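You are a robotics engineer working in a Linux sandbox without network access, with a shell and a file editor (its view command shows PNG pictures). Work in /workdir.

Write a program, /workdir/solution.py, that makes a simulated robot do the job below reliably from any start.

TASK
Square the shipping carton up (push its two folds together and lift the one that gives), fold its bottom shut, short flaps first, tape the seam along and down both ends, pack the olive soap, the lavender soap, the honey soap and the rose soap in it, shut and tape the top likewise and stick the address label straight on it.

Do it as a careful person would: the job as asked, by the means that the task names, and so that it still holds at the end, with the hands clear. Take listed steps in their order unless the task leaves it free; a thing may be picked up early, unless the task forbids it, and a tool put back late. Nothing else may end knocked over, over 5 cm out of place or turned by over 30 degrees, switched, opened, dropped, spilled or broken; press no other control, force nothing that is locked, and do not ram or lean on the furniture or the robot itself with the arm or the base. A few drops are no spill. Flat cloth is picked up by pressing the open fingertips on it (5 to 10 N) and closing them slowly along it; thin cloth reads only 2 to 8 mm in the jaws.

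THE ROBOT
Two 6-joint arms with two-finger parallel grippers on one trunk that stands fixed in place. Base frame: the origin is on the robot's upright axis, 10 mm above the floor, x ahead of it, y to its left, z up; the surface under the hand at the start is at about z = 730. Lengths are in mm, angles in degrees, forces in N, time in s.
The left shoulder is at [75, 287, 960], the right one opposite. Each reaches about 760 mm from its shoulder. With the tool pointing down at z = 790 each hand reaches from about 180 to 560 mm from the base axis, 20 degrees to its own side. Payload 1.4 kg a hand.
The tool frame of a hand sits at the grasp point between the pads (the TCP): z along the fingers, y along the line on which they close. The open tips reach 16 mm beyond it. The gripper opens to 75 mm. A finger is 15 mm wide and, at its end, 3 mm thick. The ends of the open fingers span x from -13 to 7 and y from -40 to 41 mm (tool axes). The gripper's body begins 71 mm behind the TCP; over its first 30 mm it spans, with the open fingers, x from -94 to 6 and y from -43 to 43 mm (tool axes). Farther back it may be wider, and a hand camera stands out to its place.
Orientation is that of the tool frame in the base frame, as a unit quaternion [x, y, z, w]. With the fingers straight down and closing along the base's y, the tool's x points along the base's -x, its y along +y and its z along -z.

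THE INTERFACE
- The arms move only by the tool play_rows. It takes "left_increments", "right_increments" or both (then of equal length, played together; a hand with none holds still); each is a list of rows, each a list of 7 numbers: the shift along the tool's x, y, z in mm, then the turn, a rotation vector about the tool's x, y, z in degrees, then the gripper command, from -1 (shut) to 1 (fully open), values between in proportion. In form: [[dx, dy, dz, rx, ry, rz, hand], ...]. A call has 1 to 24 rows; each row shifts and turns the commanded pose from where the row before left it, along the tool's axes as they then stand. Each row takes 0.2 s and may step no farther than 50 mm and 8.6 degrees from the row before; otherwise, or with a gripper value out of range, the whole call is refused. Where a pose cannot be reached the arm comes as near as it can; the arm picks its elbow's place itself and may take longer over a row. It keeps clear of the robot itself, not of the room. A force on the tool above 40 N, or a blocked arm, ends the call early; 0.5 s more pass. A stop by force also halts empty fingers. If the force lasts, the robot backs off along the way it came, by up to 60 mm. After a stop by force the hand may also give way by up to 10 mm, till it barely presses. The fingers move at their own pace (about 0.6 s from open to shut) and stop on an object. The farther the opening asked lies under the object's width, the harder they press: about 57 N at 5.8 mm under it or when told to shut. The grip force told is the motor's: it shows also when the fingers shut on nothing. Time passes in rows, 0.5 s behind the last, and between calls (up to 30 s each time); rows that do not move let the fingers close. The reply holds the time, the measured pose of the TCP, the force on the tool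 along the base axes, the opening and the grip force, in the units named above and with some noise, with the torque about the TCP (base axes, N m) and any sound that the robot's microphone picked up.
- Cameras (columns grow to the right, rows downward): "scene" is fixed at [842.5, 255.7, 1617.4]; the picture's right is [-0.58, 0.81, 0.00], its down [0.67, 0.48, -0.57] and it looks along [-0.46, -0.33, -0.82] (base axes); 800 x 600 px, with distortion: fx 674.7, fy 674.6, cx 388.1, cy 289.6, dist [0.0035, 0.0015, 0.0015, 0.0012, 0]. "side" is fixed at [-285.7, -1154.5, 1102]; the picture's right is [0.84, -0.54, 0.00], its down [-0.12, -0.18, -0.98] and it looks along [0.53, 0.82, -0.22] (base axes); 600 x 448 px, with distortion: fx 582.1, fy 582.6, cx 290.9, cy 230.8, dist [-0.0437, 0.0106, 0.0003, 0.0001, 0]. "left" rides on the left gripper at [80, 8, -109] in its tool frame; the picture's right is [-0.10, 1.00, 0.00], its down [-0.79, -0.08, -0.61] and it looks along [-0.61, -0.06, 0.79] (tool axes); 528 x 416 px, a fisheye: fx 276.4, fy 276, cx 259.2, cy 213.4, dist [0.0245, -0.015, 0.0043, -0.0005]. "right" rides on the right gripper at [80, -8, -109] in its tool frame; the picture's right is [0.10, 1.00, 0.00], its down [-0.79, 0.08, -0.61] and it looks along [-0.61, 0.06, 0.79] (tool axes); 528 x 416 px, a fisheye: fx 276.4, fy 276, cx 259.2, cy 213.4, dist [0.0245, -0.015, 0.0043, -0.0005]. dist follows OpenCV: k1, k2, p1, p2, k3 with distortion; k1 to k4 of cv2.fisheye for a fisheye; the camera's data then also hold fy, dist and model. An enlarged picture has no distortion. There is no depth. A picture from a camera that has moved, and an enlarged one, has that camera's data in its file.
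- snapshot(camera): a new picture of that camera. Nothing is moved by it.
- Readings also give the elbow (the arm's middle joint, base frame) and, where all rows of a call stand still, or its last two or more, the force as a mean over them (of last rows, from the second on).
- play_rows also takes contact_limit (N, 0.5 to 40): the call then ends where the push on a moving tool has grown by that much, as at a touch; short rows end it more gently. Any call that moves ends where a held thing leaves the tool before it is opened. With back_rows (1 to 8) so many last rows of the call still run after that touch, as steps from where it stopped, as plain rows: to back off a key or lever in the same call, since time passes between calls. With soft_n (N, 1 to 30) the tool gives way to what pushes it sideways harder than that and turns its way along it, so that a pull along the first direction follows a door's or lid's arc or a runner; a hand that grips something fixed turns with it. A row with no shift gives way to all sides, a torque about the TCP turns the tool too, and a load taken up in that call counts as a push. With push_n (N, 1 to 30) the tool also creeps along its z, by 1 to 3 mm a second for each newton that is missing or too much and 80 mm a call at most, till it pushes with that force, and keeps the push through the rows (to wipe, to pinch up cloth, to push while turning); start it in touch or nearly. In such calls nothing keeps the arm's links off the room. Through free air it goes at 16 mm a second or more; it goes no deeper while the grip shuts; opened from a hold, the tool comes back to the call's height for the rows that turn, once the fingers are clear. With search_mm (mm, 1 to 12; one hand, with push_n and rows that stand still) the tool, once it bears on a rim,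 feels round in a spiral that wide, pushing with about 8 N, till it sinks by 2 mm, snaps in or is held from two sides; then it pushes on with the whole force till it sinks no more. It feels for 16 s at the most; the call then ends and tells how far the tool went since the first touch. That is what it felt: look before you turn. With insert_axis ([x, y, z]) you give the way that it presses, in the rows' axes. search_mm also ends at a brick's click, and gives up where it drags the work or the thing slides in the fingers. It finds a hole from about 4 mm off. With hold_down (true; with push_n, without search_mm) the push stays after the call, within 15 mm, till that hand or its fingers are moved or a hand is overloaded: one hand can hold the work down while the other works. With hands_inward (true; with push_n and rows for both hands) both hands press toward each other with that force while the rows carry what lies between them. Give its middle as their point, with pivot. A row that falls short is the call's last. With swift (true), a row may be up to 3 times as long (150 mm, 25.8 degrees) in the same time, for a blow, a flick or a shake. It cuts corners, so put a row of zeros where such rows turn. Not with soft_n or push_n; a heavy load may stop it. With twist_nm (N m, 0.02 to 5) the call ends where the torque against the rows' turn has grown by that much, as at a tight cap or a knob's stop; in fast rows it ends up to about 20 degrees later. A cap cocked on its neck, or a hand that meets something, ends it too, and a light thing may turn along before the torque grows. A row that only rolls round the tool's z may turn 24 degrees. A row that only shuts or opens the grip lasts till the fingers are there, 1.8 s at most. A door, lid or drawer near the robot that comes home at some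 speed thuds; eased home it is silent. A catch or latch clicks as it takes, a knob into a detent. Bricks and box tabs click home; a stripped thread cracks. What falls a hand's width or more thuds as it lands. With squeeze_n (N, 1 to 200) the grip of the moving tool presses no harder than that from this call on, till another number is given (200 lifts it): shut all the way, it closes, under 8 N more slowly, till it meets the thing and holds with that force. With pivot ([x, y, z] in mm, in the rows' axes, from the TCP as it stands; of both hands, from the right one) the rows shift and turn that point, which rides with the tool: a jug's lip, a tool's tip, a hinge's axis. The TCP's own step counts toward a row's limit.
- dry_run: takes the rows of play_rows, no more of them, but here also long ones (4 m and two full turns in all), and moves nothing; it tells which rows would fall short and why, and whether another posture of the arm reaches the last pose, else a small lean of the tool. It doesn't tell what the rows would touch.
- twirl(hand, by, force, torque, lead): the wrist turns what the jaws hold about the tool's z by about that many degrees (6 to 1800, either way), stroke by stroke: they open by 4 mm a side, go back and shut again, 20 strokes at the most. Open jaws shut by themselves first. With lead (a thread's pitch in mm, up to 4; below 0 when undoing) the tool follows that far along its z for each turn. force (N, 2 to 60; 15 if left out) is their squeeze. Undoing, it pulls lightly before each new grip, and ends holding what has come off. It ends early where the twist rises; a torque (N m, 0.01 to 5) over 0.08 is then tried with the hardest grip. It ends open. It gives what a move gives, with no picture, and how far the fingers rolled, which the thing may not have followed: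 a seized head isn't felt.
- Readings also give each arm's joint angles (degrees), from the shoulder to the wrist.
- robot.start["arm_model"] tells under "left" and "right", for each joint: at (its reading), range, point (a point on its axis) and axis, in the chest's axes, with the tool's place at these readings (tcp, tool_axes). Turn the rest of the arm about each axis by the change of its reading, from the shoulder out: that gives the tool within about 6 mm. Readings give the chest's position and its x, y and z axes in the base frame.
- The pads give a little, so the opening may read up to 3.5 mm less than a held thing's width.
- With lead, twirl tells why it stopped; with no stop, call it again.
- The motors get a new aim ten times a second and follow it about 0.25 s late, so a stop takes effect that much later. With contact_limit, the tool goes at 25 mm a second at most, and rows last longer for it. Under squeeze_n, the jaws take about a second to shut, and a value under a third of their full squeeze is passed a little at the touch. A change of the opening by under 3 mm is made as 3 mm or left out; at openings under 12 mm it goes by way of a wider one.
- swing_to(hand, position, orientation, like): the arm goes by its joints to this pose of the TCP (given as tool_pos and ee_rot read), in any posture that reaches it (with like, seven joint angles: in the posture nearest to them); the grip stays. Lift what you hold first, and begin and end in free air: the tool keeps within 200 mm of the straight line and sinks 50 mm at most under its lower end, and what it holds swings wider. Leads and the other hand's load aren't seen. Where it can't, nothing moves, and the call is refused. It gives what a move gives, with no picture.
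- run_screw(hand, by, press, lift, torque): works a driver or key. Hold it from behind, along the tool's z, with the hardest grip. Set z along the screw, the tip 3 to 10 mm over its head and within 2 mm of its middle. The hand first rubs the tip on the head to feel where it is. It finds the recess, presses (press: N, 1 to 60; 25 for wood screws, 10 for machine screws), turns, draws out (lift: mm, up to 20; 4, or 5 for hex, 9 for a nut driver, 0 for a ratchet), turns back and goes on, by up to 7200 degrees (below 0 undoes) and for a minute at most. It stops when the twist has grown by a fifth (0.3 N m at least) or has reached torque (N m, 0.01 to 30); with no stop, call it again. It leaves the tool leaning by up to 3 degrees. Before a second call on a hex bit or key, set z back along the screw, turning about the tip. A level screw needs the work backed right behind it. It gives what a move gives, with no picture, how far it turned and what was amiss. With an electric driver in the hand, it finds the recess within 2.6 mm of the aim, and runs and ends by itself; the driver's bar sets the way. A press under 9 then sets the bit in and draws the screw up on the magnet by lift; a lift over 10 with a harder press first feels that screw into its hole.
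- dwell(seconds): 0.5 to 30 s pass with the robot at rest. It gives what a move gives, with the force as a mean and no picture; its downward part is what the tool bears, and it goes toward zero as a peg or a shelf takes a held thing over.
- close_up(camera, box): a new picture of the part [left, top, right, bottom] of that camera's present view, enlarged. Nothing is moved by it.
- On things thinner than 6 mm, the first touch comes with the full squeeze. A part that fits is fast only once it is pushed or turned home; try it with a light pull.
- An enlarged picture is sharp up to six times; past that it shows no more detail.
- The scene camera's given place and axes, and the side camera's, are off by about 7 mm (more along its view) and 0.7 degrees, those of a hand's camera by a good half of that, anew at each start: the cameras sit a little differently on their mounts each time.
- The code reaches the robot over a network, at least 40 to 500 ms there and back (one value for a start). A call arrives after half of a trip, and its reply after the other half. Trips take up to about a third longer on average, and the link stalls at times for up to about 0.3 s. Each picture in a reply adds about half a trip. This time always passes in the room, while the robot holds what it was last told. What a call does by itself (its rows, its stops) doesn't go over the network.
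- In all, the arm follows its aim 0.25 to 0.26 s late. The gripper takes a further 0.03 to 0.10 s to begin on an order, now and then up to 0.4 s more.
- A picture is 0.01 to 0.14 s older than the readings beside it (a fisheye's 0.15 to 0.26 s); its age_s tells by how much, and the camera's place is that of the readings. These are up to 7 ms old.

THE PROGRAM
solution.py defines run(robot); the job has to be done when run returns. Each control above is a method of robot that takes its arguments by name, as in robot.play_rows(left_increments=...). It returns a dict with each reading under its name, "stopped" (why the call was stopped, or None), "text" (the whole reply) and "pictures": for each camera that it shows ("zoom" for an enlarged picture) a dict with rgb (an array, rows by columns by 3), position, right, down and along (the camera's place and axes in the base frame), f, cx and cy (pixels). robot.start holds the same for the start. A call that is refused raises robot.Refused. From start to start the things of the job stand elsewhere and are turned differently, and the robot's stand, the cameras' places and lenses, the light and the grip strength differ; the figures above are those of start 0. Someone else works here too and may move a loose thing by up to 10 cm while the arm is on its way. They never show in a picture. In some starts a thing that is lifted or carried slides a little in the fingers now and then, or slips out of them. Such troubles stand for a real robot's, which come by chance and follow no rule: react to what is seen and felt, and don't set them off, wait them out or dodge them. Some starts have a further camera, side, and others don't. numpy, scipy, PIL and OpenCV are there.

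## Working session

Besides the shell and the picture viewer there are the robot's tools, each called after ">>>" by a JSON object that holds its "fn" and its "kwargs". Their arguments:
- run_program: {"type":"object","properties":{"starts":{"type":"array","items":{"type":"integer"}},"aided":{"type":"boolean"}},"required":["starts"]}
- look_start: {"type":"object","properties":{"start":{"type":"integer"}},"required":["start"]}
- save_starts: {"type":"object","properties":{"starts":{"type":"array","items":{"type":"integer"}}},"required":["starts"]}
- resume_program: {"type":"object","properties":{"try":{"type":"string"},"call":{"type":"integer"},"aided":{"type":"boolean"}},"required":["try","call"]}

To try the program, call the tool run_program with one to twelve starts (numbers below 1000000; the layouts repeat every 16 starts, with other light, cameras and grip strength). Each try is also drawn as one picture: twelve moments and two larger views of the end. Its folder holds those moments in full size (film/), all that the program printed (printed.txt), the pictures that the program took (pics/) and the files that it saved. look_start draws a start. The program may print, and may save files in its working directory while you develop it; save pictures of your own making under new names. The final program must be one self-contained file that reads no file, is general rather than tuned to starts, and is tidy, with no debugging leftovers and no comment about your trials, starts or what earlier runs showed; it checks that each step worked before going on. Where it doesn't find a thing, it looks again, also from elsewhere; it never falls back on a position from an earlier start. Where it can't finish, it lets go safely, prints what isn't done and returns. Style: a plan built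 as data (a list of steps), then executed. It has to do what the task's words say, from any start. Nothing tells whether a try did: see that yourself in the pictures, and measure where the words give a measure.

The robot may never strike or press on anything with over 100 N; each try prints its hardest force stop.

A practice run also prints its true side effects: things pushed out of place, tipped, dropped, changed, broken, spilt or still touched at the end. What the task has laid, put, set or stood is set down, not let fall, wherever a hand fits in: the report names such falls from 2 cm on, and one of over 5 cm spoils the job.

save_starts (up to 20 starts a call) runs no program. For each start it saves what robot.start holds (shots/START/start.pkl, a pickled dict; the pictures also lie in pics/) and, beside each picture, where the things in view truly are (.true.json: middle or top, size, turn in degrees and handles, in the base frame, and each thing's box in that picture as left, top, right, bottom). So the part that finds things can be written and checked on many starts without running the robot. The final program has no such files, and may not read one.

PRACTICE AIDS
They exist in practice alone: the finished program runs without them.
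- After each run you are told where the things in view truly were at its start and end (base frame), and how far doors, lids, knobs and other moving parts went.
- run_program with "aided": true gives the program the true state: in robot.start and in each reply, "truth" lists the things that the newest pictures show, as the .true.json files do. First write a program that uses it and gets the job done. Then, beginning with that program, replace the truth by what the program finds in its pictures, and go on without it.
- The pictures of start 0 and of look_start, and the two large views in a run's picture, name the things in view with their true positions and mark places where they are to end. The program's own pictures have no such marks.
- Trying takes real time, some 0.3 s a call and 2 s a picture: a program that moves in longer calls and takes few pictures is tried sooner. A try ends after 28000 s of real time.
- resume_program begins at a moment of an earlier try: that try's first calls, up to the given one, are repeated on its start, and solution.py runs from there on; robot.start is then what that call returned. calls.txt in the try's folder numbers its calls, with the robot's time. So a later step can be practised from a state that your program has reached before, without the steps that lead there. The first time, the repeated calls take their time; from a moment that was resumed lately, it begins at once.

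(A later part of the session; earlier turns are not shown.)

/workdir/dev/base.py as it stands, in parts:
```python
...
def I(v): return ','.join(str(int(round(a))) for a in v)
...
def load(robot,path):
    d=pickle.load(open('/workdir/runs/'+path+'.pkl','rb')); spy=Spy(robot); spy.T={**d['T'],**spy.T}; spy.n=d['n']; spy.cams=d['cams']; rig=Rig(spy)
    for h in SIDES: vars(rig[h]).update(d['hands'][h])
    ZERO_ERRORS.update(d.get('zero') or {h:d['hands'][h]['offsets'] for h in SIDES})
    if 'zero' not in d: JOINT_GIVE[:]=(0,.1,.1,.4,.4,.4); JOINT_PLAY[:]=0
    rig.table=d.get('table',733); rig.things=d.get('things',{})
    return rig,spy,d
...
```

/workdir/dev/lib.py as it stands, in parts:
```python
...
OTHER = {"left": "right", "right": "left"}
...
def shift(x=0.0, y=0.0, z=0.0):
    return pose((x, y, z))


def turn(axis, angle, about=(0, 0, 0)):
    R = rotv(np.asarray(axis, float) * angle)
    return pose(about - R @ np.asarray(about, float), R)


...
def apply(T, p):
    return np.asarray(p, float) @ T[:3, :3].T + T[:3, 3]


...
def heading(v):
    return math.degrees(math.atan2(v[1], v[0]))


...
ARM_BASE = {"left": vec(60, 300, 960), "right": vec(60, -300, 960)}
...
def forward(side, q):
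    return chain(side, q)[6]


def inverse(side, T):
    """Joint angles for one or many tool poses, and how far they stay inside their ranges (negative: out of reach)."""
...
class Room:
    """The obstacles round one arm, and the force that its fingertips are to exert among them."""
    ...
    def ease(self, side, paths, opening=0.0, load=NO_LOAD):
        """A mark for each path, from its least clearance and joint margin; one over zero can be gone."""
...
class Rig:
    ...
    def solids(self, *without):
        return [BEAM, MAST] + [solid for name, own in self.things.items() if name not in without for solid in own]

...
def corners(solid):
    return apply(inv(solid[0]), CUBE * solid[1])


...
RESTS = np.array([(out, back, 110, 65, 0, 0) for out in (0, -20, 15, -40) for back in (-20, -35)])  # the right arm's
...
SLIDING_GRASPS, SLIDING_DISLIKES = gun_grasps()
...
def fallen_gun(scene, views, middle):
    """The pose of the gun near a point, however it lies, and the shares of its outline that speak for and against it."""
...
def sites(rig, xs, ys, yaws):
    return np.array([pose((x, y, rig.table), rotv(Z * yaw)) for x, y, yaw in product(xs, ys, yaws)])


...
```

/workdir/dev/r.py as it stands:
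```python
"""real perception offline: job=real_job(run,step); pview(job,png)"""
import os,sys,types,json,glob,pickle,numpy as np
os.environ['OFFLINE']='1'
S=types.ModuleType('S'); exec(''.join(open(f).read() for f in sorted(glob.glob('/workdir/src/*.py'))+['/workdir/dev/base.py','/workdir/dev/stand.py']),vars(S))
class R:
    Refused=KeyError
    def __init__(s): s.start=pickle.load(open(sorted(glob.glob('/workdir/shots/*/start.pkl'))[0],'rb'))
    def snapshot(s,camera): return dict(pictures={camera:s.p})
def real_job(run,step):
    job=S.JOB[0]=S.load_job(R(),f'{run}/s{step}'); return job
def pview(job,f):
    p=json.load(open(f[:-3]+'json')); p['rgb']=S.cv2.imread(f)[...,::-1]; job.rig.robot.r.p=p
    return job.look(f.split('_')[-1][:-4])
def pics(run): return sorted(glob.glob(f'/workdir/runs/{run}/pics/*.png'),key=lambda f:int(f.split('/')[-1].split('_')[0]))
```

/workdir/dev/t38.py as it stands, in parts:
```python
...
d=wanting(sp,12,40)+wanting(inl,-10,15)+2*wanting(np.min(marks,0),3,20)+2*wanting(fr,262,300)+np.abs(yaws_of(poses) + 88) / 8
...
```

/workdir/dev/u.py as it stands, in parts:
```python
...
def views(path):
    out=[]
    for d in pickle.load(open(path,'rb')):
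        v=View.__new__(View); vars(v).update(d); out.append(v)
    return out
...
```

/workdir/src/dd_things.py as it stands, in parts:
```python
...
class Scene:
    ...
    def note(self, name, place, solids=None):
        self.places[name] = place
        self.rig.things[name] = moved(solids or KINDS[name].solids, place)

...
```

```bash
cd /workdir; sed -n 1,75p src/b_rig.py; sed -n 255,266p src/b_rig.py; sed -n 1,57p src/ab_room.py; sed -n 67,135p src/ab_room.py
```

```text
# ---------------------------------------------------------------- the robot

FELL_SHORT = r"(left|right) hand out of reach.*?row (\d+).*?short by ([\d.]+) mm and ([\d.]+) degrees"


def camera_pose(picture):
    R = np.column_stack([picture["right"], picture["down"], picture["along"]])
    return pose(picture["position"], Rotation.from_matrix(R).as_matrix())


class View:
    """A picture together with the place and lens of its camera."""

    def __init__(self, picture, place):
        self.rgb = np.ascontiguousarray(picture["rgb"])
        self.place = place
        self.focal = vec(picture["f"], picture.get("fy", picture["f"]))
        self.centre = vec(picture["cx"], picture["cy"])
        self.fisheye = picture.get("model") == "fisheye"
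        self.dist = picture.get("dist")

    def stretch(self, t):
        k = self.dist
        return 1 + t**2 * (k[0] + t**2 * (k[1] + t**2 * (k[2] + t**2 * k[3])))

    def project(self, points):
        p = apply(inv(self.place), points)
        if self.fisheye:
            r = np.maximum(np.hypot(p[..., 0], p[..., 1]), 1e-9)
            t = np.minimum(np.arctan2(r, p[..., 2]), 1.7)
            scale = t * self.stretch(t) / r
        else:
            scale = 1 / np.maximum(p[..., 2], 1.0)
        return p[..., :2] * scale[..., None] * self.focal + self.centre

    def own_rays(self, pixels):
        a = (np.asarray(pixels, float) - self.centre) / self.focal
        r = np.maximum(np.linalg.norm(a, axis=-1, keepdims=True), 1e-9)
        t = np.arctan(r)
        if self.fisheye:
            for _ in range(8):
                t = r / self.stretch(t)
        return np.concatenate([a / r * np.sin(t), np.cos(t)], axis=-1)

    def rays(self, pixels):
        return self.own_rays(pixels) @ self.place[:3, :3].T

    def sample(self, points, image=None):
        """Colours (or another layer's values) seen at a 2-D array of points; zero outside the picture."""
        uv = self.project(points).astype(np.float32)
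        return cv2.remap(self.rgb if image is None else image, uv[..., 0], uv[..., 1], cv2.INTER_LINEAR)


class Hand:
    """One arm: what it was last told, and how its true pose differs from the motors' readings."""

    def __init__(self, side, reading):
        self.side = side
        ZERO_ERRORS[side] = np.zeros(6)
        self.mount = None
        self.mount_error = self.base_error = np.eye(4)
        self.note(reading)
        self.aim, self.astray = self.read, False
        self.pressing_at = None
        self.opening = self.width
        self.release()

    def take(self, name, held, weight, middle, balls):
        """Note a thing in the fingers: its pose in the tool's axes, and its weight, middle and bulk in its own."""
        self.holds, self.held = name, held
        self.burden = (weight * Z, apply(held, middle))
        self.load = np.c_[apply(held, balls[:, :3]), balls[:, 3]]

    def look(self, side, box=None):
        if box is None:
            picture = self.robot.snapshot(camera=side)["pictures"][side]
        else:
            picture = self.robot.close_up(camera=side, box=[int(v) for v in box])["pictures"]["zoom"]
        hand = self[side]
        read = camera_pose(picture) @ inv(hand.mount)
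        view = View(picture, hand.to_true(read) @ hand.mount @ hand.mount_error)
        view.side, view.read = side, read
        view.arms = {own.side: (own.joints, own.width, NO_LOAD if own.holds == "label" else own.load)
                     for own in self.hands.values()}
        return view


# ---------------------------------------------------------------- keeping clear

class Trouble(Exception):
    """A step did not come out as it should."""


def check(fact, otherwise):
    if not fact:
        raise Trouble(otherwise)


def possible(rehearse, *arguments):
    with suppress(Trouble):
        rehearse(*arguments)
        return True
    return False


def first_possible(choices, rehearse):
    """The first of some choices with which a rehearsal goes through, and what that gives."""
    *earlier, last = choices
    for choice in earlier:
        with suppress(Trouble):
            return choice, rehearse(choice)
    return last, rehearse(last)


def block(place, low, high):
    """A solid box, given by two opposite corners in the axes of a pose."""
    low, high = vec(*low), vec(*high)
    return inv(place @ pose((low + high) / 2)), np.abs(high - low) / 2


BEAM = block(np.eye(4), (-100, -440, 700), (140, 440, 895))
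MAST = block(np.eye(4), (-200, -90, 895), (20, 90, 1800))
BEAM_CORE = block(np.eye(4), (-100, -430, 835), (138, 430, 835))
NO_LOAD = np.zeros((0, 4))
FINGER = np.array([(6, 3, 16), (-6, 3, 16), (6, 6, 0), (-19, 6, 0), (6, 12, -16), (-14, 12, -16), (-34, 12, -16),
                   (7, 20, -33), (-20, 20, -33), (-52, 20, -33), (8, 28, -50), (-18, 28, -50), (-44, 28, -50),
                   (-72, 26, -44), (-94, 28, -52)], float)  # x, thickness, z
FINGERS = np.array([(x, s * y, z, 0) for x, thickness, z in FINGER for y in (0, thickness) for s in (-1, 1)])
PALM = np.array([(x, y, z, 0) for x in (-94, -68, -42, -16, 9) for y in (-43, 43) for z in (-68, -87)]
                + [(-44, 0, z, 30) for z in (-105, -135, -170)] + [(x, 0, -123, 9) for x in (5, 25, 45, 65)]
                + [(-78, 0, -90, 18), (-5, 0, -75, 14), (86, 0, -121, 22)], float)  # balls: x, y, z, radius
JAW = ((0, 2, 10, 9), (-8, 3, -10, 15), (-6, 8, -34, 16), (-34, 6, -29, 15), (-8, 15, -56, 19), (-46, 14, -54, 19), (-82, 18, -57, 16))
JAWS = np.array([vec(*ball) * (1, s, 1, 1) for ball in JAW for s in (-1, 1)])
FIST = np.array([(-22, 0, -78, 36), (-66, 0, -78, 36), (-44, 0, -125, 33), (-44, 0, -170, 30), (10, 0, -123, 14),
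                 (36, 0, -123, 13), (60, 0, -123, 13), (86, 0, -121, 20)], float)
ARM = [(1, (0, 0, 90, 40)), (1, (0, 0, 180, 42)), (2, (0, 0, 0, 57)), (2, (-53, 40, 31, 46)), (2, (-53, -40, 31, 46)),
       (2, (-60, 0, 95, 35)), (2, (-64, 0, 135, 35)), (2, (-64, 0, 172, 35)), (2, (-61, 0, 215, 44)), (3, (-2, 0, 3, 48)),
       (3, (-5, 0, 27, 43)), (3, (-68, 0, 58, 34)), (3, (-72, 0, 82, 31)), (4, (0, 0, 12, 30))]  # joint, ball
ATTITUDES = np.array([rotv(Z * way) @ rotv(Y * -tilt) @ rotv(Z * (roll - way)) @ down()
                      for tilt in range(12, 76, 8) for way in range(0, 360, 15) for roll in range(0, 360, 15)])


def slipping(tips, normal):
    """How readily shut fingertips in these poses slide on a plane, from 0 to 1. They bite only when they lean sideways."""
    own = np.abs(normal @ tips[:, :3, :3])
    return np.maximum(step(own[:, 1], 0.6, 0.25), step(own[:, 0], 0.3, 0.55))


def placed(side, q, own):
    """Centres and radii of the arm's balls and of those that ride with the tool, at one or many postures."""
    frames = chain(side, q)
    tool = own[..., :3] @ np.swapaxes(frames[6][..., :3, :3], -1, -2) + frames[6][..., None, :3, 3]
    arm = np.stack([frames[j][..., :3, :3] @ ball[:3] + frames[j][..., :3, 3] for j, ball in ARM], axis=-2)
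    return np.concatenate([tool, arm], axis=-2), np.r_[own.reshape(-1, *own.shape[-2:])[0, :, 3], [ball[3] for _, ball in ARM]]


def opened(fingers, opening, *rest):
    """A hand's balls with its fingers at one or many openings."""
    own = np.vstack([fingers, *rest])
    spread = np.zeros(own.shape)
    spread[:len(fingers), 1] = np.resize((-0.5, 0.5), len(fingers))
    return own + np.multiply.outer(opening, spread)


def bulk(side, q, opening, load):
    return placed(side, q, opened(JAWS, opening, FIST, load))


def sweep(side, poses, opening, load=NO_LOAD, margin=0):
    """An arm's balls at some poses: their centres where they truly are and where the robot reckons, and their radii."""
    q = inverse(side, np.array(poses))[0]
    centres, radii = bulk(side, [q, q - ZERO_ERRORS[side]], opening, load)
    return centres.reshape(2, -1, 3), np.tile(radii + margin, len(q))


def hidden(eyes, points, centres, radii):
    """Whether a ball lies between each eye and each point."""
    line = points - eyes[..., None, :]
    off = centres - eyes[..., None, :]
    length = (line**2).sum(-1)[..., None]
    both = line @ np.swapaxes(off, -1, -2)
    s = np.clip(both / length, 0, 1)
    return ((off**2).sum(-1)[..., None, :] - 2 * s * both + s * s * length < radii**2).any(-1)


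def distance(points, solids):
    """How far points lie outside the nearest of the solids (negative: inside)."""
    least = np.full(np.shape(points)[:-1], 999.0)
    for inside, half in solids:
        d = np.abs(apply(inside, points)) - half
        least = np.minimum(least, np.linalg.norm(np.maximum(d, 0), axis=-1) + np.minimum(d.max(-1), 0))
    return least


def off_body(points, radii):
    """How far an arm's balls stay outside the zones that the robot keeps free round its beam and that arm's upper part."""
    lower, upper = (points[..., k - len(ARM), None, None, :] for k in (0, 1))
    line = lower + (upper - lower) * np.linspace(-1, 1, 4)[:, None]
    tips_and_camera = points[..., (0, 1, len(FINGERS) + len(PALM) - 1), None, :]
    return np.minimum((distance(points, [BEAM_CORE]) - 30 - np.maximum(radii, 22)).min(-1),
                      np.linalg.norm(tips_and_camera - line, axis=-1).min((-1, -2)) - 80)


def lattice(low, high, gap=45):
    return np.array(list(product(*(np.linspace(a, b, 2 + int((b - a) / gap)) for a, b in zip(low, high)))))


def carried(poses, points):
    """Points given in the axes of a pose, at each of many poses."""
    poses = np.asarray(poses)
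    return np.asarray(points, float) @ np.swapaxes(poses[..., :3, :3], -1, -2) + poses[..., None, :3, 3]
```

```bash
cd /workdir; sed -n 76,135p src/b_rig.py; sed -n 136,211p src/ab_room.py; sed -n 1,125p src/e_job.py
```

```text
    def release(self):
        self.take(None, np.eye(4), 0, TIP, NO_LOAD)

    def note(self, reading):
        side = self.side
        self.joints = joints_read(side, reading)
        self.read = forward(side, self.joints)
        self.read[:3, 3] = reading[side + "_tool_pos"]
        self.force = vec(*reading.get(side + "_mean force", reading[side + "_wrist_force"]))
        self.width = reading[side + "_gripper_width"]

    def give_up_aim(self):
        self.aim, self.pressing_at, self.astray = self.read, None, True

    def row(self, A, B):
        step = inv(A) @ B
        return [float(v) for v in (*step[:3, 3], *logr(step[:3, :3]), np.clip(self.opening / 37.5 - 1, -1, 1))]

    def to_true(self, T):
        q = inverse(self.side, T)[0]
        return self.base_error @ forward(self.side, q + ZERO_ERRORS[self.side] + sag(self.side, q))

    def to_read(self, T):
        q = inverse(self.side, inv(self.base_error) @ T)[0] - ZERO_ERRORS[self.side]
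        return forward(self.side, np.clip(q - sag(self.side, q), JOINT_LOW - 1, JOINT_HIGH + 1))

    @property
    def pose(self):
        return self.to_true(self.read)

    @property
    def goal(self):
        return self.to_true(self.aim) if self.pressing_at is None else self.pressing_at


class Rig:
    """Moves the hands through true poses, round what is known to stand on the table, and takes pictures."""

    def __init__(self, robot):
        self.robot = robot
        self.hands = {side: Hand(side, robot.start) for side in SIDES}
        self.reply = robot.start
        self.table = 740.0
        self.things = {}

    def __getitem__(self, side):
        return self.hands[side]

    def note(self, reply, touch=False, moving=()):
        """Take in the readings. After a stop, the robot goes on from where the stopped hand is."""
        self.reply, stopped = reply, reply["stopped"]
        for hand in self.hands.values():
            hand.note(reply)
        if stopped and not touch:
            for side in SIDES:
                self[side].astray = True
                if side in stopped or side in moving:
                    self[side].give_up_aim()
            raise Trouble(stopped)



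class Room:
    """The obstacles round one arm, and the force that its fingertips are to exert among them."""

    def __init__(self, table, solids, other=None, push=None):
        self.table, self.solids, self.other, self.push = table, solids, other, push

    def clearance(self, side, q, opening=0.0, load=NO_LOAD):
        own = opened(FINGERS, opening, PALM, load)
        points, radii = placed(side, q, own)
        least = (distance(points, self.solids) - radii).min(-1)
        # The table's height is known better than the rest, and the fingertips may touch it.
        least = np.minimum(least, 3 * (points[..., 16:, 2] - radii[16:] - self.table).min(-1))
        # The robot keeps the posture that is asked for off itself, not the one that results.
        asked = (q if self.push is None else leaned(side, q, [(self.push, TIP)])) - ZERO_ERRORS[side]
        least = np.minimum(least, off_body(*placed(side, asked, own)))
        if self.other is not None:
            for posture, others in zip((q, asked), self.other[0]):
                points, radii = bulk(side, posture, opening, load)
                gaps = (cdist(points.reshape(-1, 3), others) - self.other[1]).min(1)
                least = np.minimum(least, (gaps.reshape(points.shape[:-1]) - radii).min(-1))
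        return least

    def ease(self, side, paths, opening=0.0, load=NO_LOAD):
        """A mark for each path, from its least clearance and joint margin; one over zero can be gone."""
        paths = np.asarray(paths)
        if len(paths) > 1 and paths[..., 0, 0].size > 700:
            return np.concatenate([self.ease(side, half, opening, load) for half in np.array_split(paths, 2)])
        q, margin = inverse(side, paths)
        marks = 1.5 * margin.min(-1)
        fit = marks > 0
        if fit.any():
            both = np.stack([marks[fit], self.clearance(side, q[fit], opening, load).min(-1)])
            marks[fit] = np.minimum(both, 18).min(0) + 0.1 * np.minimum(both, 30).min(0) + 0.02 * np.minimum(both, 50).sum(0)
        return marks

    def choose(self, side, paths, what, opening=0.0, load=NO_LOAD, dislike=0.0, judged=slice(None)):
        """The easiest of some paths, judged by all or some of their poses."""
        paths = np.asarray(paths)
        marks = self.ease(side, paths[:, judged], opening, load)
        if marks.max() < 1:
            raise Trouble(f"the {side} hand has no clear way to {what}")
        return paths[np.where(marks < 1, -999, marks - dislike).argmax()]

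    def route(self, side, start, end, opening, load):
        """Poses to go through by the joints, from one pose to another."""
        ends = [start, end]
        near = [shift(0, 0, up) @ T @ shift(0, 0, -back) for T in ends for up, back in
                ((0, 60), (0, 130), (70, 0), (150, 0), (240, 0), (100, 80))]
        near += [pose(70 * level(way) + 80 * Z) @ T for T in ends for way in range(0, 360, 90)]
        q, margin = inverse(side, np.array(ends + near))
        high = [(a, *rest) for a in (q[0, 0], q[1, 0], 0) for rest in ((-5, 85, 55, 0, 0), (-25, 115, 45, 0, 0))]
        raised = [np.clip(a - lift, JOINT_LOW + 5, JOINT_HIGH - 5) for a in q[:2]
                  for lift in (vec(0, 15, 0, 0, 0, 0), vec(0, 35, 0, 0, 0, 0))]
        nodes = np.vstack([q[:2], q[2:][margin[2:] > 5], high, raised])
        at_ends = self.clearance(side, q[:2], opening, load) - 1
        needed = min(*at_ends, 2) - 3
        costs = np.abs((nodes[:, None] - nodes) * (1.5, 1.5, 1, 1, 1, 1)).max(-1) + 8
        least = np.full(costs.shape, np.nan)
        while True:
            before = dijkstra(costs, indices=0, return_predecessors=True)[1]
            way = [1]
            while way[0] != 0:
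                way.insert(0, before[way[0]])
            untried = [(a, b) for a, b in zip(way, way[1:]) if np.isnan(least[a, b])]
            if not untried:
                break
            for a, b in untried:
                steps = np.linspace(nodes[a], nodes[b], int(costs[a, b] / 2))
                clearance = self.clearance(side, steps, opening, load)
                wanted = (at_ends + 0.7 * np.abs(steps[:, None] - q[:2]).max(-1)).min(1, initial=25)
                least[a, b] = clearance.min()
                costs[a, b] += 20 * (wanted - clearance).max(initial=0) + 1000 * (least[a, b] < needed)
        check(least[way[:-1], way[1:]].min() >= needed, f"no way is clear for the {side} hand")
        return forward(side, nodes[way[1:]])


# ---------------------------------------------------------------- what is known of the work

SIGHTS = np.array([turn(Z, way) @ turn(X, -90 - steep) @ turn(Z, roll) @ shift(0, 0, -1) @ turn(X, -14)
                   for way in range(0, 360, 15) for steep in (30, 42, 54, 66, 78) for roll in range(-90, 91, 30)])
OVERVIEW = ((450, 250), (450, 0), (450, -250), (450, -500), (680, -400), (380, -720))
RAKES = fingertips(Z, 12)
RESTS = np.array([(out, back, 110, 65, 0, 0) for out in (0, -20, 15, -40) for back in (-20, -35)])  # the right arm's


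class Job:
    def __init__(self, robot):
        self.rig = Rig(robot)
        self.scene = Scene(self.rig)
        self.lying, self.shear, self.fold_level, self.tottering = None, 2, 0.0, False
        self.box, self.rim, self.flaps, self.taped = None, None, [0, 0, 0, 0], None
        self.sites, self.attempt, self.gun_amiss = {}, 0, False
        self.packed, self.handled = [], None
        self.peeled, self.label = None, None

    def look(self, side):
        view, hand = self.rig.look(side), self.rig[side]
        note_robot(view, hand.mount @ hand.mount_error)
        view.tints = tints(view, self.scene.casts[side])
        return view

    def sight(self, side, points, steep, far, earlier, toward):
        """The best pose from which a hand's camera sees some points, and how much it is disliked."""
        rig, hand, room = self.rig, self.rig[side], self.rig.room(side)
        cameras = np.concatenate([SIGHTS] * 3)
        reach = np.repeat(vec(1, 0.85, 1.2) * far, len(SIGHTS))
        dislike = np.abs(np.degrees(np.arcsin(cameras[:, 2, 3])) - steep) / 4 + np.abs(reach - far) / 40
        dislike -= 25 * cameras[:, :3, 3] @ toward
        cameras[:, :3, 3] = points.mean(0) + cameras[:, :3, 3] * reach[:, None]
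        poses = cameras @ inv(hand.mount)
        q, margin = inverse(side, poses)
        q, poses, eyes, dislike = (a[margin > 4] for a in (q, poses, cameras[:, :3, 3], dislike))
        if not len(q):
            return np.inf, side, None
        screens = [solid for own in rig.things.values() if distance(points, own).min() > 12 for solid in own]
        unseen = hidden(eyes, points, room.other[0][0], room.other[1] + 10)
        unseen |= entry(eyes[:, None], points - eyes[:, None], screens) < 1
        clearance = room.clearance(side, q, 75, hand.load)
        dislike += np.abs(q - hand.joints).max(1) / 30 + 20 * unseen.mean(1) + np.maximum(0, 45 - clearance) / 3
        dislike += 1000 * (clearance < 12) + sum(15 * step(np.linalg.norm(eyes - view.place[:3, 3], axis=1), 250, 50)
                                                 for view in earlier)
        return dislike.min(), side, poses[dislike.argmin()]

    def watch(self, sides, points, steep=60, far=380, earlier=(), toward=(0, 0, 0)):
        """A picture of some points by one of the given hands, from elsewhere than some earlier ones."""
        rig = self.rig
        sights = [self.sight(side, np.array(points), steep, far, earlier, vec(*toward)) for side in sides]
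        dislike, side, T = min(sights, key=lambda sight: sight[0])
        check(dislike < 500, "no camera gets a good view")
        rig.travel(side, T)
        if rig[side].opening < 70 and not rig[side].holds:
            rig.grip({side: 75})
        rig.rest()
        return self.look(side)

    def free(self, side, coming=()):
        """Take a hand up and out of the other's way, also of some poses that the other is going to take."""
        rig, hand, other = self.rig, self.rig[side], self.rig[OTHER[side]]
        poses = forward(side, RESTS * (1 if side == "right" else vec(-1, 1, 1, 1, 1, 1)))
        centres, radii = sweep(other.side, [other.pose, *coming], 75, other.load)
        marks = sum(Room(rig.table, rig.solids(), (centres, radii + margin)).ease(side, poses[:, None], 75, hand.load)
                    for margin in (0, 50))
        rest = poses[(marks - np.arange(len(poses))).argmax()]
        if sum(apart(rest, hand.goal)) > 5:
            rig.travel(side, rest)

    def approach(self, paths, opening):
        """Bring hands to the beginnings of their paths; any other hand gets out of the way."""
        rig = self.rig
        for side in SIDES:
            other = OTHER[side]
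            if side not in paths or other in paths and rig.room(other, *rig.things).ease(other, [paths[other][:1]])[0] < 15:
                self.free(side, paths[other])
        rig.grip(opening if isinstance(opening, dict) else dict.fromkeys(paths, opening))
        for side, path in paths.items():
            rig.travel(side, path[0])

    def either_hand(self, paths, what, opening, dislike, without=()):
        """The hand and the number of the path that are easiest, of some paths at the carton.

        A rehearsal, which leaves some things out, asks for a margin that the work itself may use up."""
        room = Room(self.rig.table, self.rig.solids("carton", *without))
        marks = np.array([room.ease(side, paths, opening) for side in SIDES])
        check(marks.max() > (1 if without else -6), f"no hand has a clear way to {what}")
        side, k = np.unravel_index(np.where(marks < 1, marks - 999, marks - dislike).argmax(), marks.shape)
        return SIDES[side], k

    def overview(self):
        return [self.watch(SIDES, [(*spot, self.rig.table)], 66, 420) for spot in OVERVIEW]

    def seek(self, name, sides=SIDES):
        """Find a rigid thing again: where it last was, then from elsewhere, then all over the table."""
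        scene, views = self.scene, []
        points = np.vstack([corners(solid) for solid in moved(KINDS[name].solids, scene[name])])
        for far in (330, 400):
            views.append(self.watch(sides, points, 68, far, views))
            if scene.find(name, views, scene[name]):
                return True
        return scene.find(name, views + self.overview())

    def see(self, name, sides=SIDES):
        check(self.seek(name, sides), f"the {name} is not to be seen")

    def confirm(self, side, name):
        """See from a hand over a thing that it still lies where it did."""
        scene, before = self.scene, self.scene[name]
        self.rig.rest()
        check(scene.find(name, [self.look(side)], before), f"the {name} is no longer under the hand")
        if name in SOAP_HUES and apart(before, scene[name])[1] > 90:
            scene.note(name, scene[name] @ turn(Z, 180))
        gap, angle = apart(before, scene[name])
        check(gap < 15 and angle < 10, f"the {name} has been moved")

    def hover(self, side, name, grasp, opening):
        """Go over a thing, ready to take it."""
        self.rig[side].opening = opening
        self.rig.travel(side, shift(0, 0, 60) @ self.scene[name] @ grasp)
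        self.confirm(side, name)
```

```bash
cd /workdir; cat > dev/g1.py <<'E'
import sys,pickle; sys.path.insert(0,'/workdir/dev')
from r import *
out={}
for s,step in ((241,11),(245,11),(251,24)):
    job=real_job(f'108_start{s}',step); rig=job.rig
    fs=pics(f'107_start{s}')[-2:]; views=[]
    for f in fs:
        side=f.split('_')[-1][:-4]
        v=pview(job,f); h=rig[side]; h.read=v.read; h.joints=S.inverse(side,v.read)[0]; h.width=75
        o=rig[S.OTHER[side]]; o.joints=S.RESTS[0]*1.; o.read=S.forward(o.side,o.joints)
        views.append(pview(job,f))
    # aim point
    c=views[0].place; d=(c@S.turn(S.X,14))[:3,2]; mid=c[:3,3]+d*(rig.table+29-c[2,3])/d[2]
    gun,a,b=S.fallen_gun(job.scene,views,mid)
    print(s,S.I(mid),'gun mid',S.I(S.apply(gun,S.GUN_MIDDLE)),'roller',S.I(S.apply(gun,S.ROLLER)),'handle',S.I(S.apply(gun,(0,0,29))),'yaw',round(S.heading(gun[:,0])),'up',gun[2,2].round(2),a.round(2),b.round(2),'table',rig.table)
    print('  r:',[round(np.linalg.norm((S.apply(gun,p)-S.ARM_BASE['right'])[:2])) for p in (S.GUN_MIDDLE,S.ROLLER,(0,0,29),(-60,0,29))])
    print('  leaflet',S.I(job.scene['leaflet'][:3,3]),round(S.heading(job.scene['leaflet'][:,0])),'box',S.I(job.box[:3,3]))
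    out[s]=gun
pickle.dump(out,open('/workdir/dev/guns107.pkl','wb'))
E
python3 dev/g1.py; grep -n "leaflet" src/*.py | head; grep -n "^GUN\b\|^GUN_RED\|^GUN_ROLL\|^GUN =" -A1 src/*.py; for s in 241 245 251; do ls runs/107_start$s/pics/*.png | wc -l; done
```

```text
241 727,-531,765 gun mid 724,-511,763 roller 751,-387,765 handle 747,-609,765 yaw 98 up 1.0 0.55 0.03 table 736.0263404198907
  r: [697, 696, 753, 786]
  leaflet 855,-395,736 -4 box 437,-193,736
245 688,-445,760 gun mid 682,-425,772 roller 657,-304,743 handle 705,-521,751 yaw 102 up 0.0 0.73 0.02 table 730.742748852725
  r: [634, 597, 682, 715]
  leaflet 855,-466,731 -14 box 432,-211,731
251 692,-353,772 gun mid 692,-326,770 roller 696,-199,772 handle 733,-418,772 yaw 108 up 1.0 0.68 0.03 table 743.1510105443127
  r: [633, 644, 683, 713]
  leaflet 890,-311,743 -3 box 494,-117,743
src/dd_things.py:41:    "leaflet": Kind(LEAFLET, [(paper_look, LEAFLET[:1])], (10, 70, 130, 190, 250), range(-60, 61, 4), 0.15),
src/dd_things.py:17:GUN_RED = [block(HERE, (-74, -11.5, 13), (51, 11.5, 45))] + drum((115, 25), 36, 49, 55)
src/dd_things.py:18:GUN_ROLL = drum((115, 25), 54, 5, 53)
src/dd_things.py:19:GUN = [GUN_RED[0], block(HERE, (55, -31, 0), (170, 80, 55)), block(HERE, (170, -46, 0), (233, 14, 55))]
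src/dd_things.py-20-# The label: x runs along it toward the feeder's back; its first 24 mm hang free.
79
87
110
```

```bash
cd /workdir; cat > dev/g2.py <<'E'
import sys,pickle; sys.path.insert(0,'/workdir/dev')
from r import *
guns=pickle.load(open('/workdir/dev/guns107.pkl','rb'))
for s,step in ((241,11),(245,11),(251,24)):
    job=real_job(f'108_start{s}',step); rig=job.rig; gun=guns[s]
    job.sites.setdefault('gun',job.scene['gun']); job.scene.note('gun',gun)
    low=gun@S.SLIDING_GRASPS; downs=np.stack([S.shift(0,0,60)@low,low],1)
    for name,room in (('all',S.Room(rig.table,rig.solids('gun'))),('none',S.Room(rig.table,[]))):
      for side in S.SIDES:
        e=room.ease(side,downs,75); lev=np.abs(low[:,2,1])<=0.1
        print(s,name,side,'feasible',(e>3).sum(),'level',((e>3)&lev).sum(),'best',e.max().round(1),e[lev].max().round(1),{S.I(g[:3,3]) for g in S.SLIDING_GRASPS[(e>3)&lev]})
    print([ (n,[S.I(S.corners(b).min(0))+'..'+S.I(S.corners(b).max(0)) for b in t]) for n,t in rig.things.items() if n in('leaflet','feeder')])
E
python3 dev/g2.py; sed -n 1,45p src/dd_things.py; grep -n "def drag_flat" -B22 -A32 src/*.py | cut -d- -f3- | cut -c1-170
```

```text
241 all left feasible 0 level 0 best -168.1 -169.6 set()
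241 all right feasible 0 level 0 best -0.6 -22.6 set()
241 none left feasible 0 level 0 best -168.1 -169.6 set()
241 none right feasible 0 level 0 best -0.6 -22.6 set()
[('leaflet', ['747,-605,734..873,-180,1001', '837,-611,734..964,-185,1001'])]
245 all left feasible 0 level 0 best -71.9 -98.8 set()
245 all right feasible 0 level 0 best -0.9 -7.4 set()
245 none left feasible 0 level 0 best -71.9 -98.8 set()
245 none right feasible 0 level 0 best -0.9 -7.4 set()
[('leaflet', ['710,-671,729..911,-239,996', '798,-693,729..999,-261,996'])]
251 all left feasible 0 level 0 best -44.5 -44.5 set()
251 all right feasible 1 level 1 best 10.0 10.0 {'219,-31,42'}
251 none left feasible 0 level 0 best -44.5 -44.5 set()
251 none right feasible 2 level 2 best 21.3 21.3 {'219,-31,42', '220,-32,42'}
[('leaflet', ['782,-521,741..907,-96,1008', '872,-526,741..997,-101,1008'])]


# ---------------------------------------------------------------- the things on the table
# Each has a frame on the table's top.

HERE = np.eye(4)


def drum(middle, radius, low, high):
    return [block(pose((*middle, 0), rotv(Z * a)), (-radius, -0.26 * radius, low), (radius, 0.26 * radius, high))
            for a in range(0, 180, 30)]


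# The flat carton: the origin lies under the middle of its lower long wall, x points to the fold that gives.
FLAT = [block(HERE, (-111, -121, 0), (261, 121, 10))]
# The tape gun: the origin lies under its handle, x points to the roller.
GUN_RED = [block(HERE, (-74, -11.5, 13), (51, 11.5, 45))] + drum((115, 25), 36, 49, 55)
GUN_ROLL = drum((115, 25), 54, 5, 53)
GUN = [GUN_RED[0], block(HERE, (55, -31, 0), (170, 80, 55)), block(HERE, (170, -46, 0), (233, 14, 55))]
# The label: x runs along it toward the feeder's back; its first 24 mm hang free.
LABEL = [block(HERE, (-45, -30, 74.5), (45, 30, 75.5))]
ROUND_LABEL = block(HERE, (-50, -36, 58), (-14, 36, 88))  # a touch would take it off
FEEDER = LABEL + [ROUND_LABEL, block(HERE, (-14, -59, 0), (92, 59, 75)), block(HERE, (-22, -50, 70), (-14, 50, 75))]
LEAFLET = [block(turn(Z, way) @ shift(-96, 0, 0) @ turn(Y, 20), (0, -210, 0), (5, 210, 282)) for way in (0, 180)]
SOAP = [block(HERE, (-44, -26.5, 0), (44, 26.5, 33))]
SOAP_ON_SIDE = [block(HERE, (-44, -16.5, 0), (44, 16.5, 53))]
SOAP_HUES = {"olive": 103, "lavender": -64, "honey": 80, "rose": -8}
YELLOWISH, PINKISH = ("honey", "olive"), ("lavender", "rose")
WALLS = [block(HERE, (-900, 0, -700), (1500, 400, 1500)), block(HERE, (840, -1500, -700), (1500, 0, 1500))]


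class Kind:
    """How a rigid thing looks: pairs of a colour and the solids that have it, where to cut them, how they may be turned."""

    def __init__(self, solids, looks, heights, yaws, least=0.35):
        self.solids, self.looks, self.heights, self.yaws = solids, looks, heights, yaws
        self.least = least  # the share of it that has to show


KINDS = {
    "leaflet": Kind(LEAFLET, [(paper_look, LEAFLET[:1])], (10, 70, 130, 190, 250), range(-60, 61, 4), 0.15),
    "carton": Kind(FLAT, [(card_look, FLAT)], (6,), range(-150, 30, 5)),
    "gun": Kind(GUN, [(red_look, GUN_RED), (roll_look, GUN_ROLL)], (35, 51), range(0, 360, 10)),
    "label": Kind(FEEDER, [(paper_look, LABEL)], (75,), range(-90, 90, 10)),
    **{name: Kind(SOAP, [(soap_look, SOAP)], (8, 28), range(-90, 90, 10)) for name in SOAP_HUES},


def drag_way(rig, side, start, end, places):
    """The easiest way for a fingertip that presses on the flat carton while it goes from one pose to another."""
    presses = np.concatenate([shift(x, y, 8 + min(5, (x + 110) / 30)) @ ON_TOP[::5] for x, y in product(places, (0, -35, 35))])
    stops = [shift(0, 0, 45) @ start] + [dragged(start, end, s) for s in np.linspace(0, 1, 5)] + [shift(0, 0, 45) @ end]
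    room, dislike = Room(rig.table, rig.solids("carton"), push=-6 * Z), 30 * presses[:, 2, 2] - np.abs(presses[:, 0, 3] - 75) / 40
    return room.choose(side, stops @ presses[:, None], "the flat carton", judged=(1, 3, 5), dislike=dislike)


def drag_ways(rig, start, site):
    """Both hands' ways as far toward the site as they can go; else one hand's, which brings the carton nearer to the other."""
    lag = 10 / max(vec(*apart(start, site)) @ (1, 2), 15)  # the carton trails the fingertips by this share of the way
    for share in (1 + lag, 0.6, 0.3):
        with suppress(Trouble):
            return {side: drag_way(rig, side, start, dragged(start, site, share), places)
                    for side, places in zip(SIDES, ((-60, -10), (210, 160)))}
    side = min(SIDES, key=lambda side: from_base(side, start @ shift(75)))
    nearer = pose(70 * unit((400, -50, rig.table) - apply(start, (75, 0, 0)))) @ start
    return {side: drag_way(rig, side, start, nearer, (75,))}


src/eb_square.py:98:def drag_flat(job):
    """Slide the flat carton, under the fingertips, to where it is to be squared up."""
    rig, site = job.rig, job.sites["square"]
    for allowed in np.linspace(1, 1.6, 7):
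        gap, angle = apart(job.lying, site)
        roomy = space(rig, job.lying, SQUARING_ROOM) > min(15, space(rig, site, SQUARING_ROOM) - 5 * allowed**2)
        if job.shear > 20 or gap < 15 * allowed and angle < 5 * allowed and roomy:
            return
        paths = drag_ways(rig, job.lying, site)
        job.approach(paths, 0)
        lower = rig.land({side: path[1] for side, path in paths.items()})
        for part in (1, slice(2, -1)):
            rig.move({side: lower[side] @ path[part] for side, path in paths.items()}, speed=60, spin=20,
                     push={side: (-5 * allowed**2 * Z, TIP) for side in paths})
            log('   drag F', I([rig[side].force[2] for side in paths]))
        rig.ease_off(*paths)
        rig.move({side: path[-1] for side, path in paths.items()})
        side, path = paths.popitem()
        job.note_tube(path[-2] @ inv(path[1]) @ job.lying, 2)
        job.see_carton()
    raise Trouble("the flat carton does not follow the fingers")


def square_up(job):
    """Push the two folds together, lift the one that gives, and take it well past upright, so that it springs back square."""
    if job.shear > 76:
        return
    if job.attempt:
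        drag_flat(job)
    rig, lying, flat = job.rig, job.lying, job.shear < 15
    room, along = Room(rig.table, rig.solids("carton")), lying[:3, 0]
    hold = room.choose("left", lying @ HOLD_WAYS, "the fold", dislike=leaning_dislike(HOLD_WAYS))
    lift = room.choose("right", lying @ lift_ways(2 if flat else job.shear), "the fold", 75, dislike=leaning_dislike(LIFT_WAYS))
```

```bash
cd /workdir; sed -n 136,254p src/b_rig.py; grep -n "def entry" -A12 src/*.py | cut -d- -f3-; grep -n "^ON_TOP" -A1 src/*.py; grep -n "rake" -B6 -A4 src/i_soap.py
```

```text
    def solids(self, *without):
        return [BEAM, MAST] + [solid for name, own in self.things.items() if name not in without for solid in own]

    def room(self, side, *without, more=()):
        """What one hand has to keep clear of: the table, the things on it and the other arm."""
        other = self[OTHER[side]]
        return Room(self.table, self.solids(*without) + list(more), sweep(other.side, [other.pose], other.width, other.load))

    def move(self, paths, speed=150.0, spin=40.0, push=None, **options):
        """Take each hand through its poses (mm and degrees a second), exerting the forces in push on the way.

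        Tells whether it ended at a touch that was asked for; any other stop is a trouble."""
        hands, ahead = [self[side] for side in paths], []
        for hand in hands:
            path = np.reshape(paths[hand.side], (-1, 4, 4))
            hand.pressing_at = path[-1]
            forces, at = (push or {}).get(hand.side, (np.zeros(3), TIP))
            ahead.append([hand.to_read(lean(hand.side, T, [(F, at), hand.burden]))
                          for T, F in zip(path, np.broadcast_to(forces, (len(path), 3)))])
        ahead = [[own[min(k, len(own) - 1)] for own in ahead] for k in range(max(map(len, ahead)))]
        stuck = 0
        while ahead:
            aims = [[hand.aim for hand in hands]]
            for target in ahead:
                legs = list(zip(aims[-1], target))
                spans = np.array([apart(*leg) for leg in legs]) / (0.2 * min(speed, 240), 0.2 * min(spin, 42))
                n = max(1, math.ceil(spans.max() - 1e-6))
                aims += [[blend(*leg, (i + 1) / n) for leg in legs] for i in range(n)]
            done, short = self.play(hands, aims[:25], options)
            if self.reply["stopped"]:
                return True
            ahead = aims[done + 1:]
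            if short:
                ahead, stuck = ahead[2:] or ahead[-1:], stuck + 1
            if stuck > 6:
                for hand in hands:
                    hand.pressing_at = hand.pose
                raise Trouble("an arm cannot follow its way")
        return False

    def play(self, hands, aims, options):
        """One call. Tells how many rows were played, and whether the last of them fell short."""
        parts = list(zip(*aims))
        rows = {hand.side + "_increments": [hand.row(A, B) for A, B in zip(part, part[1:])] for hand, part in zip(hands, parts)}
        self.note(self.robot.play_rows(**rows, **options), "contact_limit" in options, [hand.side for hand in hands])
        short = {side: rest for side, *rest in re.findall(FELL_SHORT, self.reply["text"])}
        done = max((int(row) for row, *_ in short.values()), default=len(aims) - 1)
        for hand, part in zip(hands, parts):
            hand.aim = part[done]
            if self.reply["stopped"]:
                hand.aim, hand.pressing_at = self.nearest(part, hand.read), None
            elif hand.side in short:
                missing = vec(*short[hand.side][1:]).sum() / (sum(apart(part[done - 1], part[done])) + 1e-6)
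                hand.aim, hand.astray = blend(part[done], part[done - 1], min(missing, 1)), True
        return done, bool(short)

    @staticmethod
    def nearest(part, T):
        between = [blend(A, B, s) for A, B in zip(part, part[1:]) for s in np.linspace(0, 1, 12)]
        return min(between, key=lambda A: sum(apart(A, T)))

    def swing(self, goals, **options):
        """Go through the poses by the joints."""
        stages = {side: inverse(side, np.array([self[side].goal, *np.reshape(T, (-1, 4, 4))]))[0]
                  for side, T in goals.items()}
        paths = {side: [] for side in goals}
        for k in range(min(map(len, stages.values())) - 1):
            n, worst = 1, 1.0
            while worst >= 1:
                n = math.ceil(n * worst)
                legs = {side: forward(side, np.linspace(q[k], q[k + 1], n + 1)) for side, q in stages.items()}
                worst = max((vec(*apart(A, B)) / (45, 8)).max() for leg in legs.values() for A, B in zip(leg, leg[1:]))
            for side, leg in legs.items():
                paths[side] += list(leg[1:])
        return self.move(paths, **{"speed": 240, "spin": 42, **options})

    def travel(self, side, T, *without):
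        """Go to a pose in free air by a way that is clear."""
        hand = self[side]
        self.swing({side: self.room(side, *without).route(side, hand.goal, T, max(hand.opening, hand.width), hand.load)})
        if vec(*apart(hand.pose, T)) @ (1, 2) > 40:
            hand.give_up_aim()
            raise Trouble(f"the {side} hand has not got where it should")
        if hand.astray:
            with suppress(self.robot.Refused):
                self.note(self.robot.swing_to(hand=side, position=hand.aim[:3, 3].tolist(), like=joints_told(side, hand.joints),
                                              orientation=Rotation.from_matrix(hand.aim[:3, :3]).as_quat().tolist()))
                hand.astray = False

    def feel_table(self, side, T):
        """Lower a hand that is over a pose in which it should just touch; tells how much higher it does."""
        hand = self[side]
        for believed in (1, 3, 6, 6):  # The joints' friction may feel like a touch.
            touched = self.move({side: shift(0, 0, -14) @ T}, speed=20, contact_limit=4)
            if not touched or hand.pose[2, 3] < T[2, 3] + believed:
                break
        return hand.pose[2, 3] - T[2, 3]

    def land(self, poses, speed=40):
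        """Lower hands onto poses, making up for how far the joints' friction holds them back. Tells the shifts that this takes."""
        self.move({side: shift(0, 0, 7) @ T for side, T in poses.items()}, speed=speed)
        lags = {side: (apply(self[side].pose, TIP) - apply(T, TIP))[2] - 7 for side, T in poses.items()}
        log('   lag', I(lags.values()))
        lower = {side: shift(0, 0, -np.clip(lag, -3, 12)) for side, lag in lags.items()}
        self.move({side: lower[side] @ T for side, T in poses.items()}, speed=speed)
        return lower

    def ease_off(self, *sides):
        self.move({side: self[side].goal for side in sides}, speed=80)

    def grip(self, openings, squeeze=200):
        for side, opening in openings.items():
            self[side].opening = opening
        rows = {side + "_increments": [self[side].row(np.eye(4), np.eye(4))] * 2 for side in openings}
        self.note(self.robot.play_rows(**rows, squeeze_n=squeeze))

    def rest(self, seconds=0.5):
        self.note(self.robot.dwell(seconds=seconds))

src/d_see.py:16:def entry(eye, rays, solids):
    """After how many of their lengths rays first meet one of the solids."""
    first = np.full(rays.shape[:-1], np.inf)
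    for inside, half in solids:
        start, along = apply(inside, eye), 1 / (rays @ inside[:3, :3].T + 1e-12)
        near, far = (-start * along - half * np.abs(along)).max(-1), (-start * along + half * np.abs(along)).min(-1)
        first = np.where((near < far) & (far > 0), np.minimum(first, near), first)
    return first


def tints(view, cast):
    """Redness, yellowness and brightness of each pixel, all against the bare table's."""
    light = np.log(cv2.GaussianBlur(view.rgb.astype(np.float32), (0, 0), 0.6) + 10)
src/eb_square.py:12:ON_TOP = fingertips(Z, 25)
src/eb_square.py-13-LIFT = ((2, 2), (10, 2), (10, 10), (16, 12), (8, 20), (4, 35), (2, 50), (2, 70), (2, 90))  # push, wall's angle
131-def fetch_soap(job, name, grasp):
132-    """Lay a soap where the left hand can take it with some grasp."""
133-    spots = free_spots(job, name)
134-    marks = left_marks(job, name, spots, grasp)
135-    way = shift_way(job, name, spots[marks > 8], (marks - np.linspace(0, 5, len(spots)))[marks > 8])
136-    if not way:
137:        job.rake(name, [(x, 0, 16) for x in (0, -20, 20)])
138-        raise Trouble(f"the {name} soap was out of reach")
139-    shift_soap(job, name, *way)
140-
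141-
```

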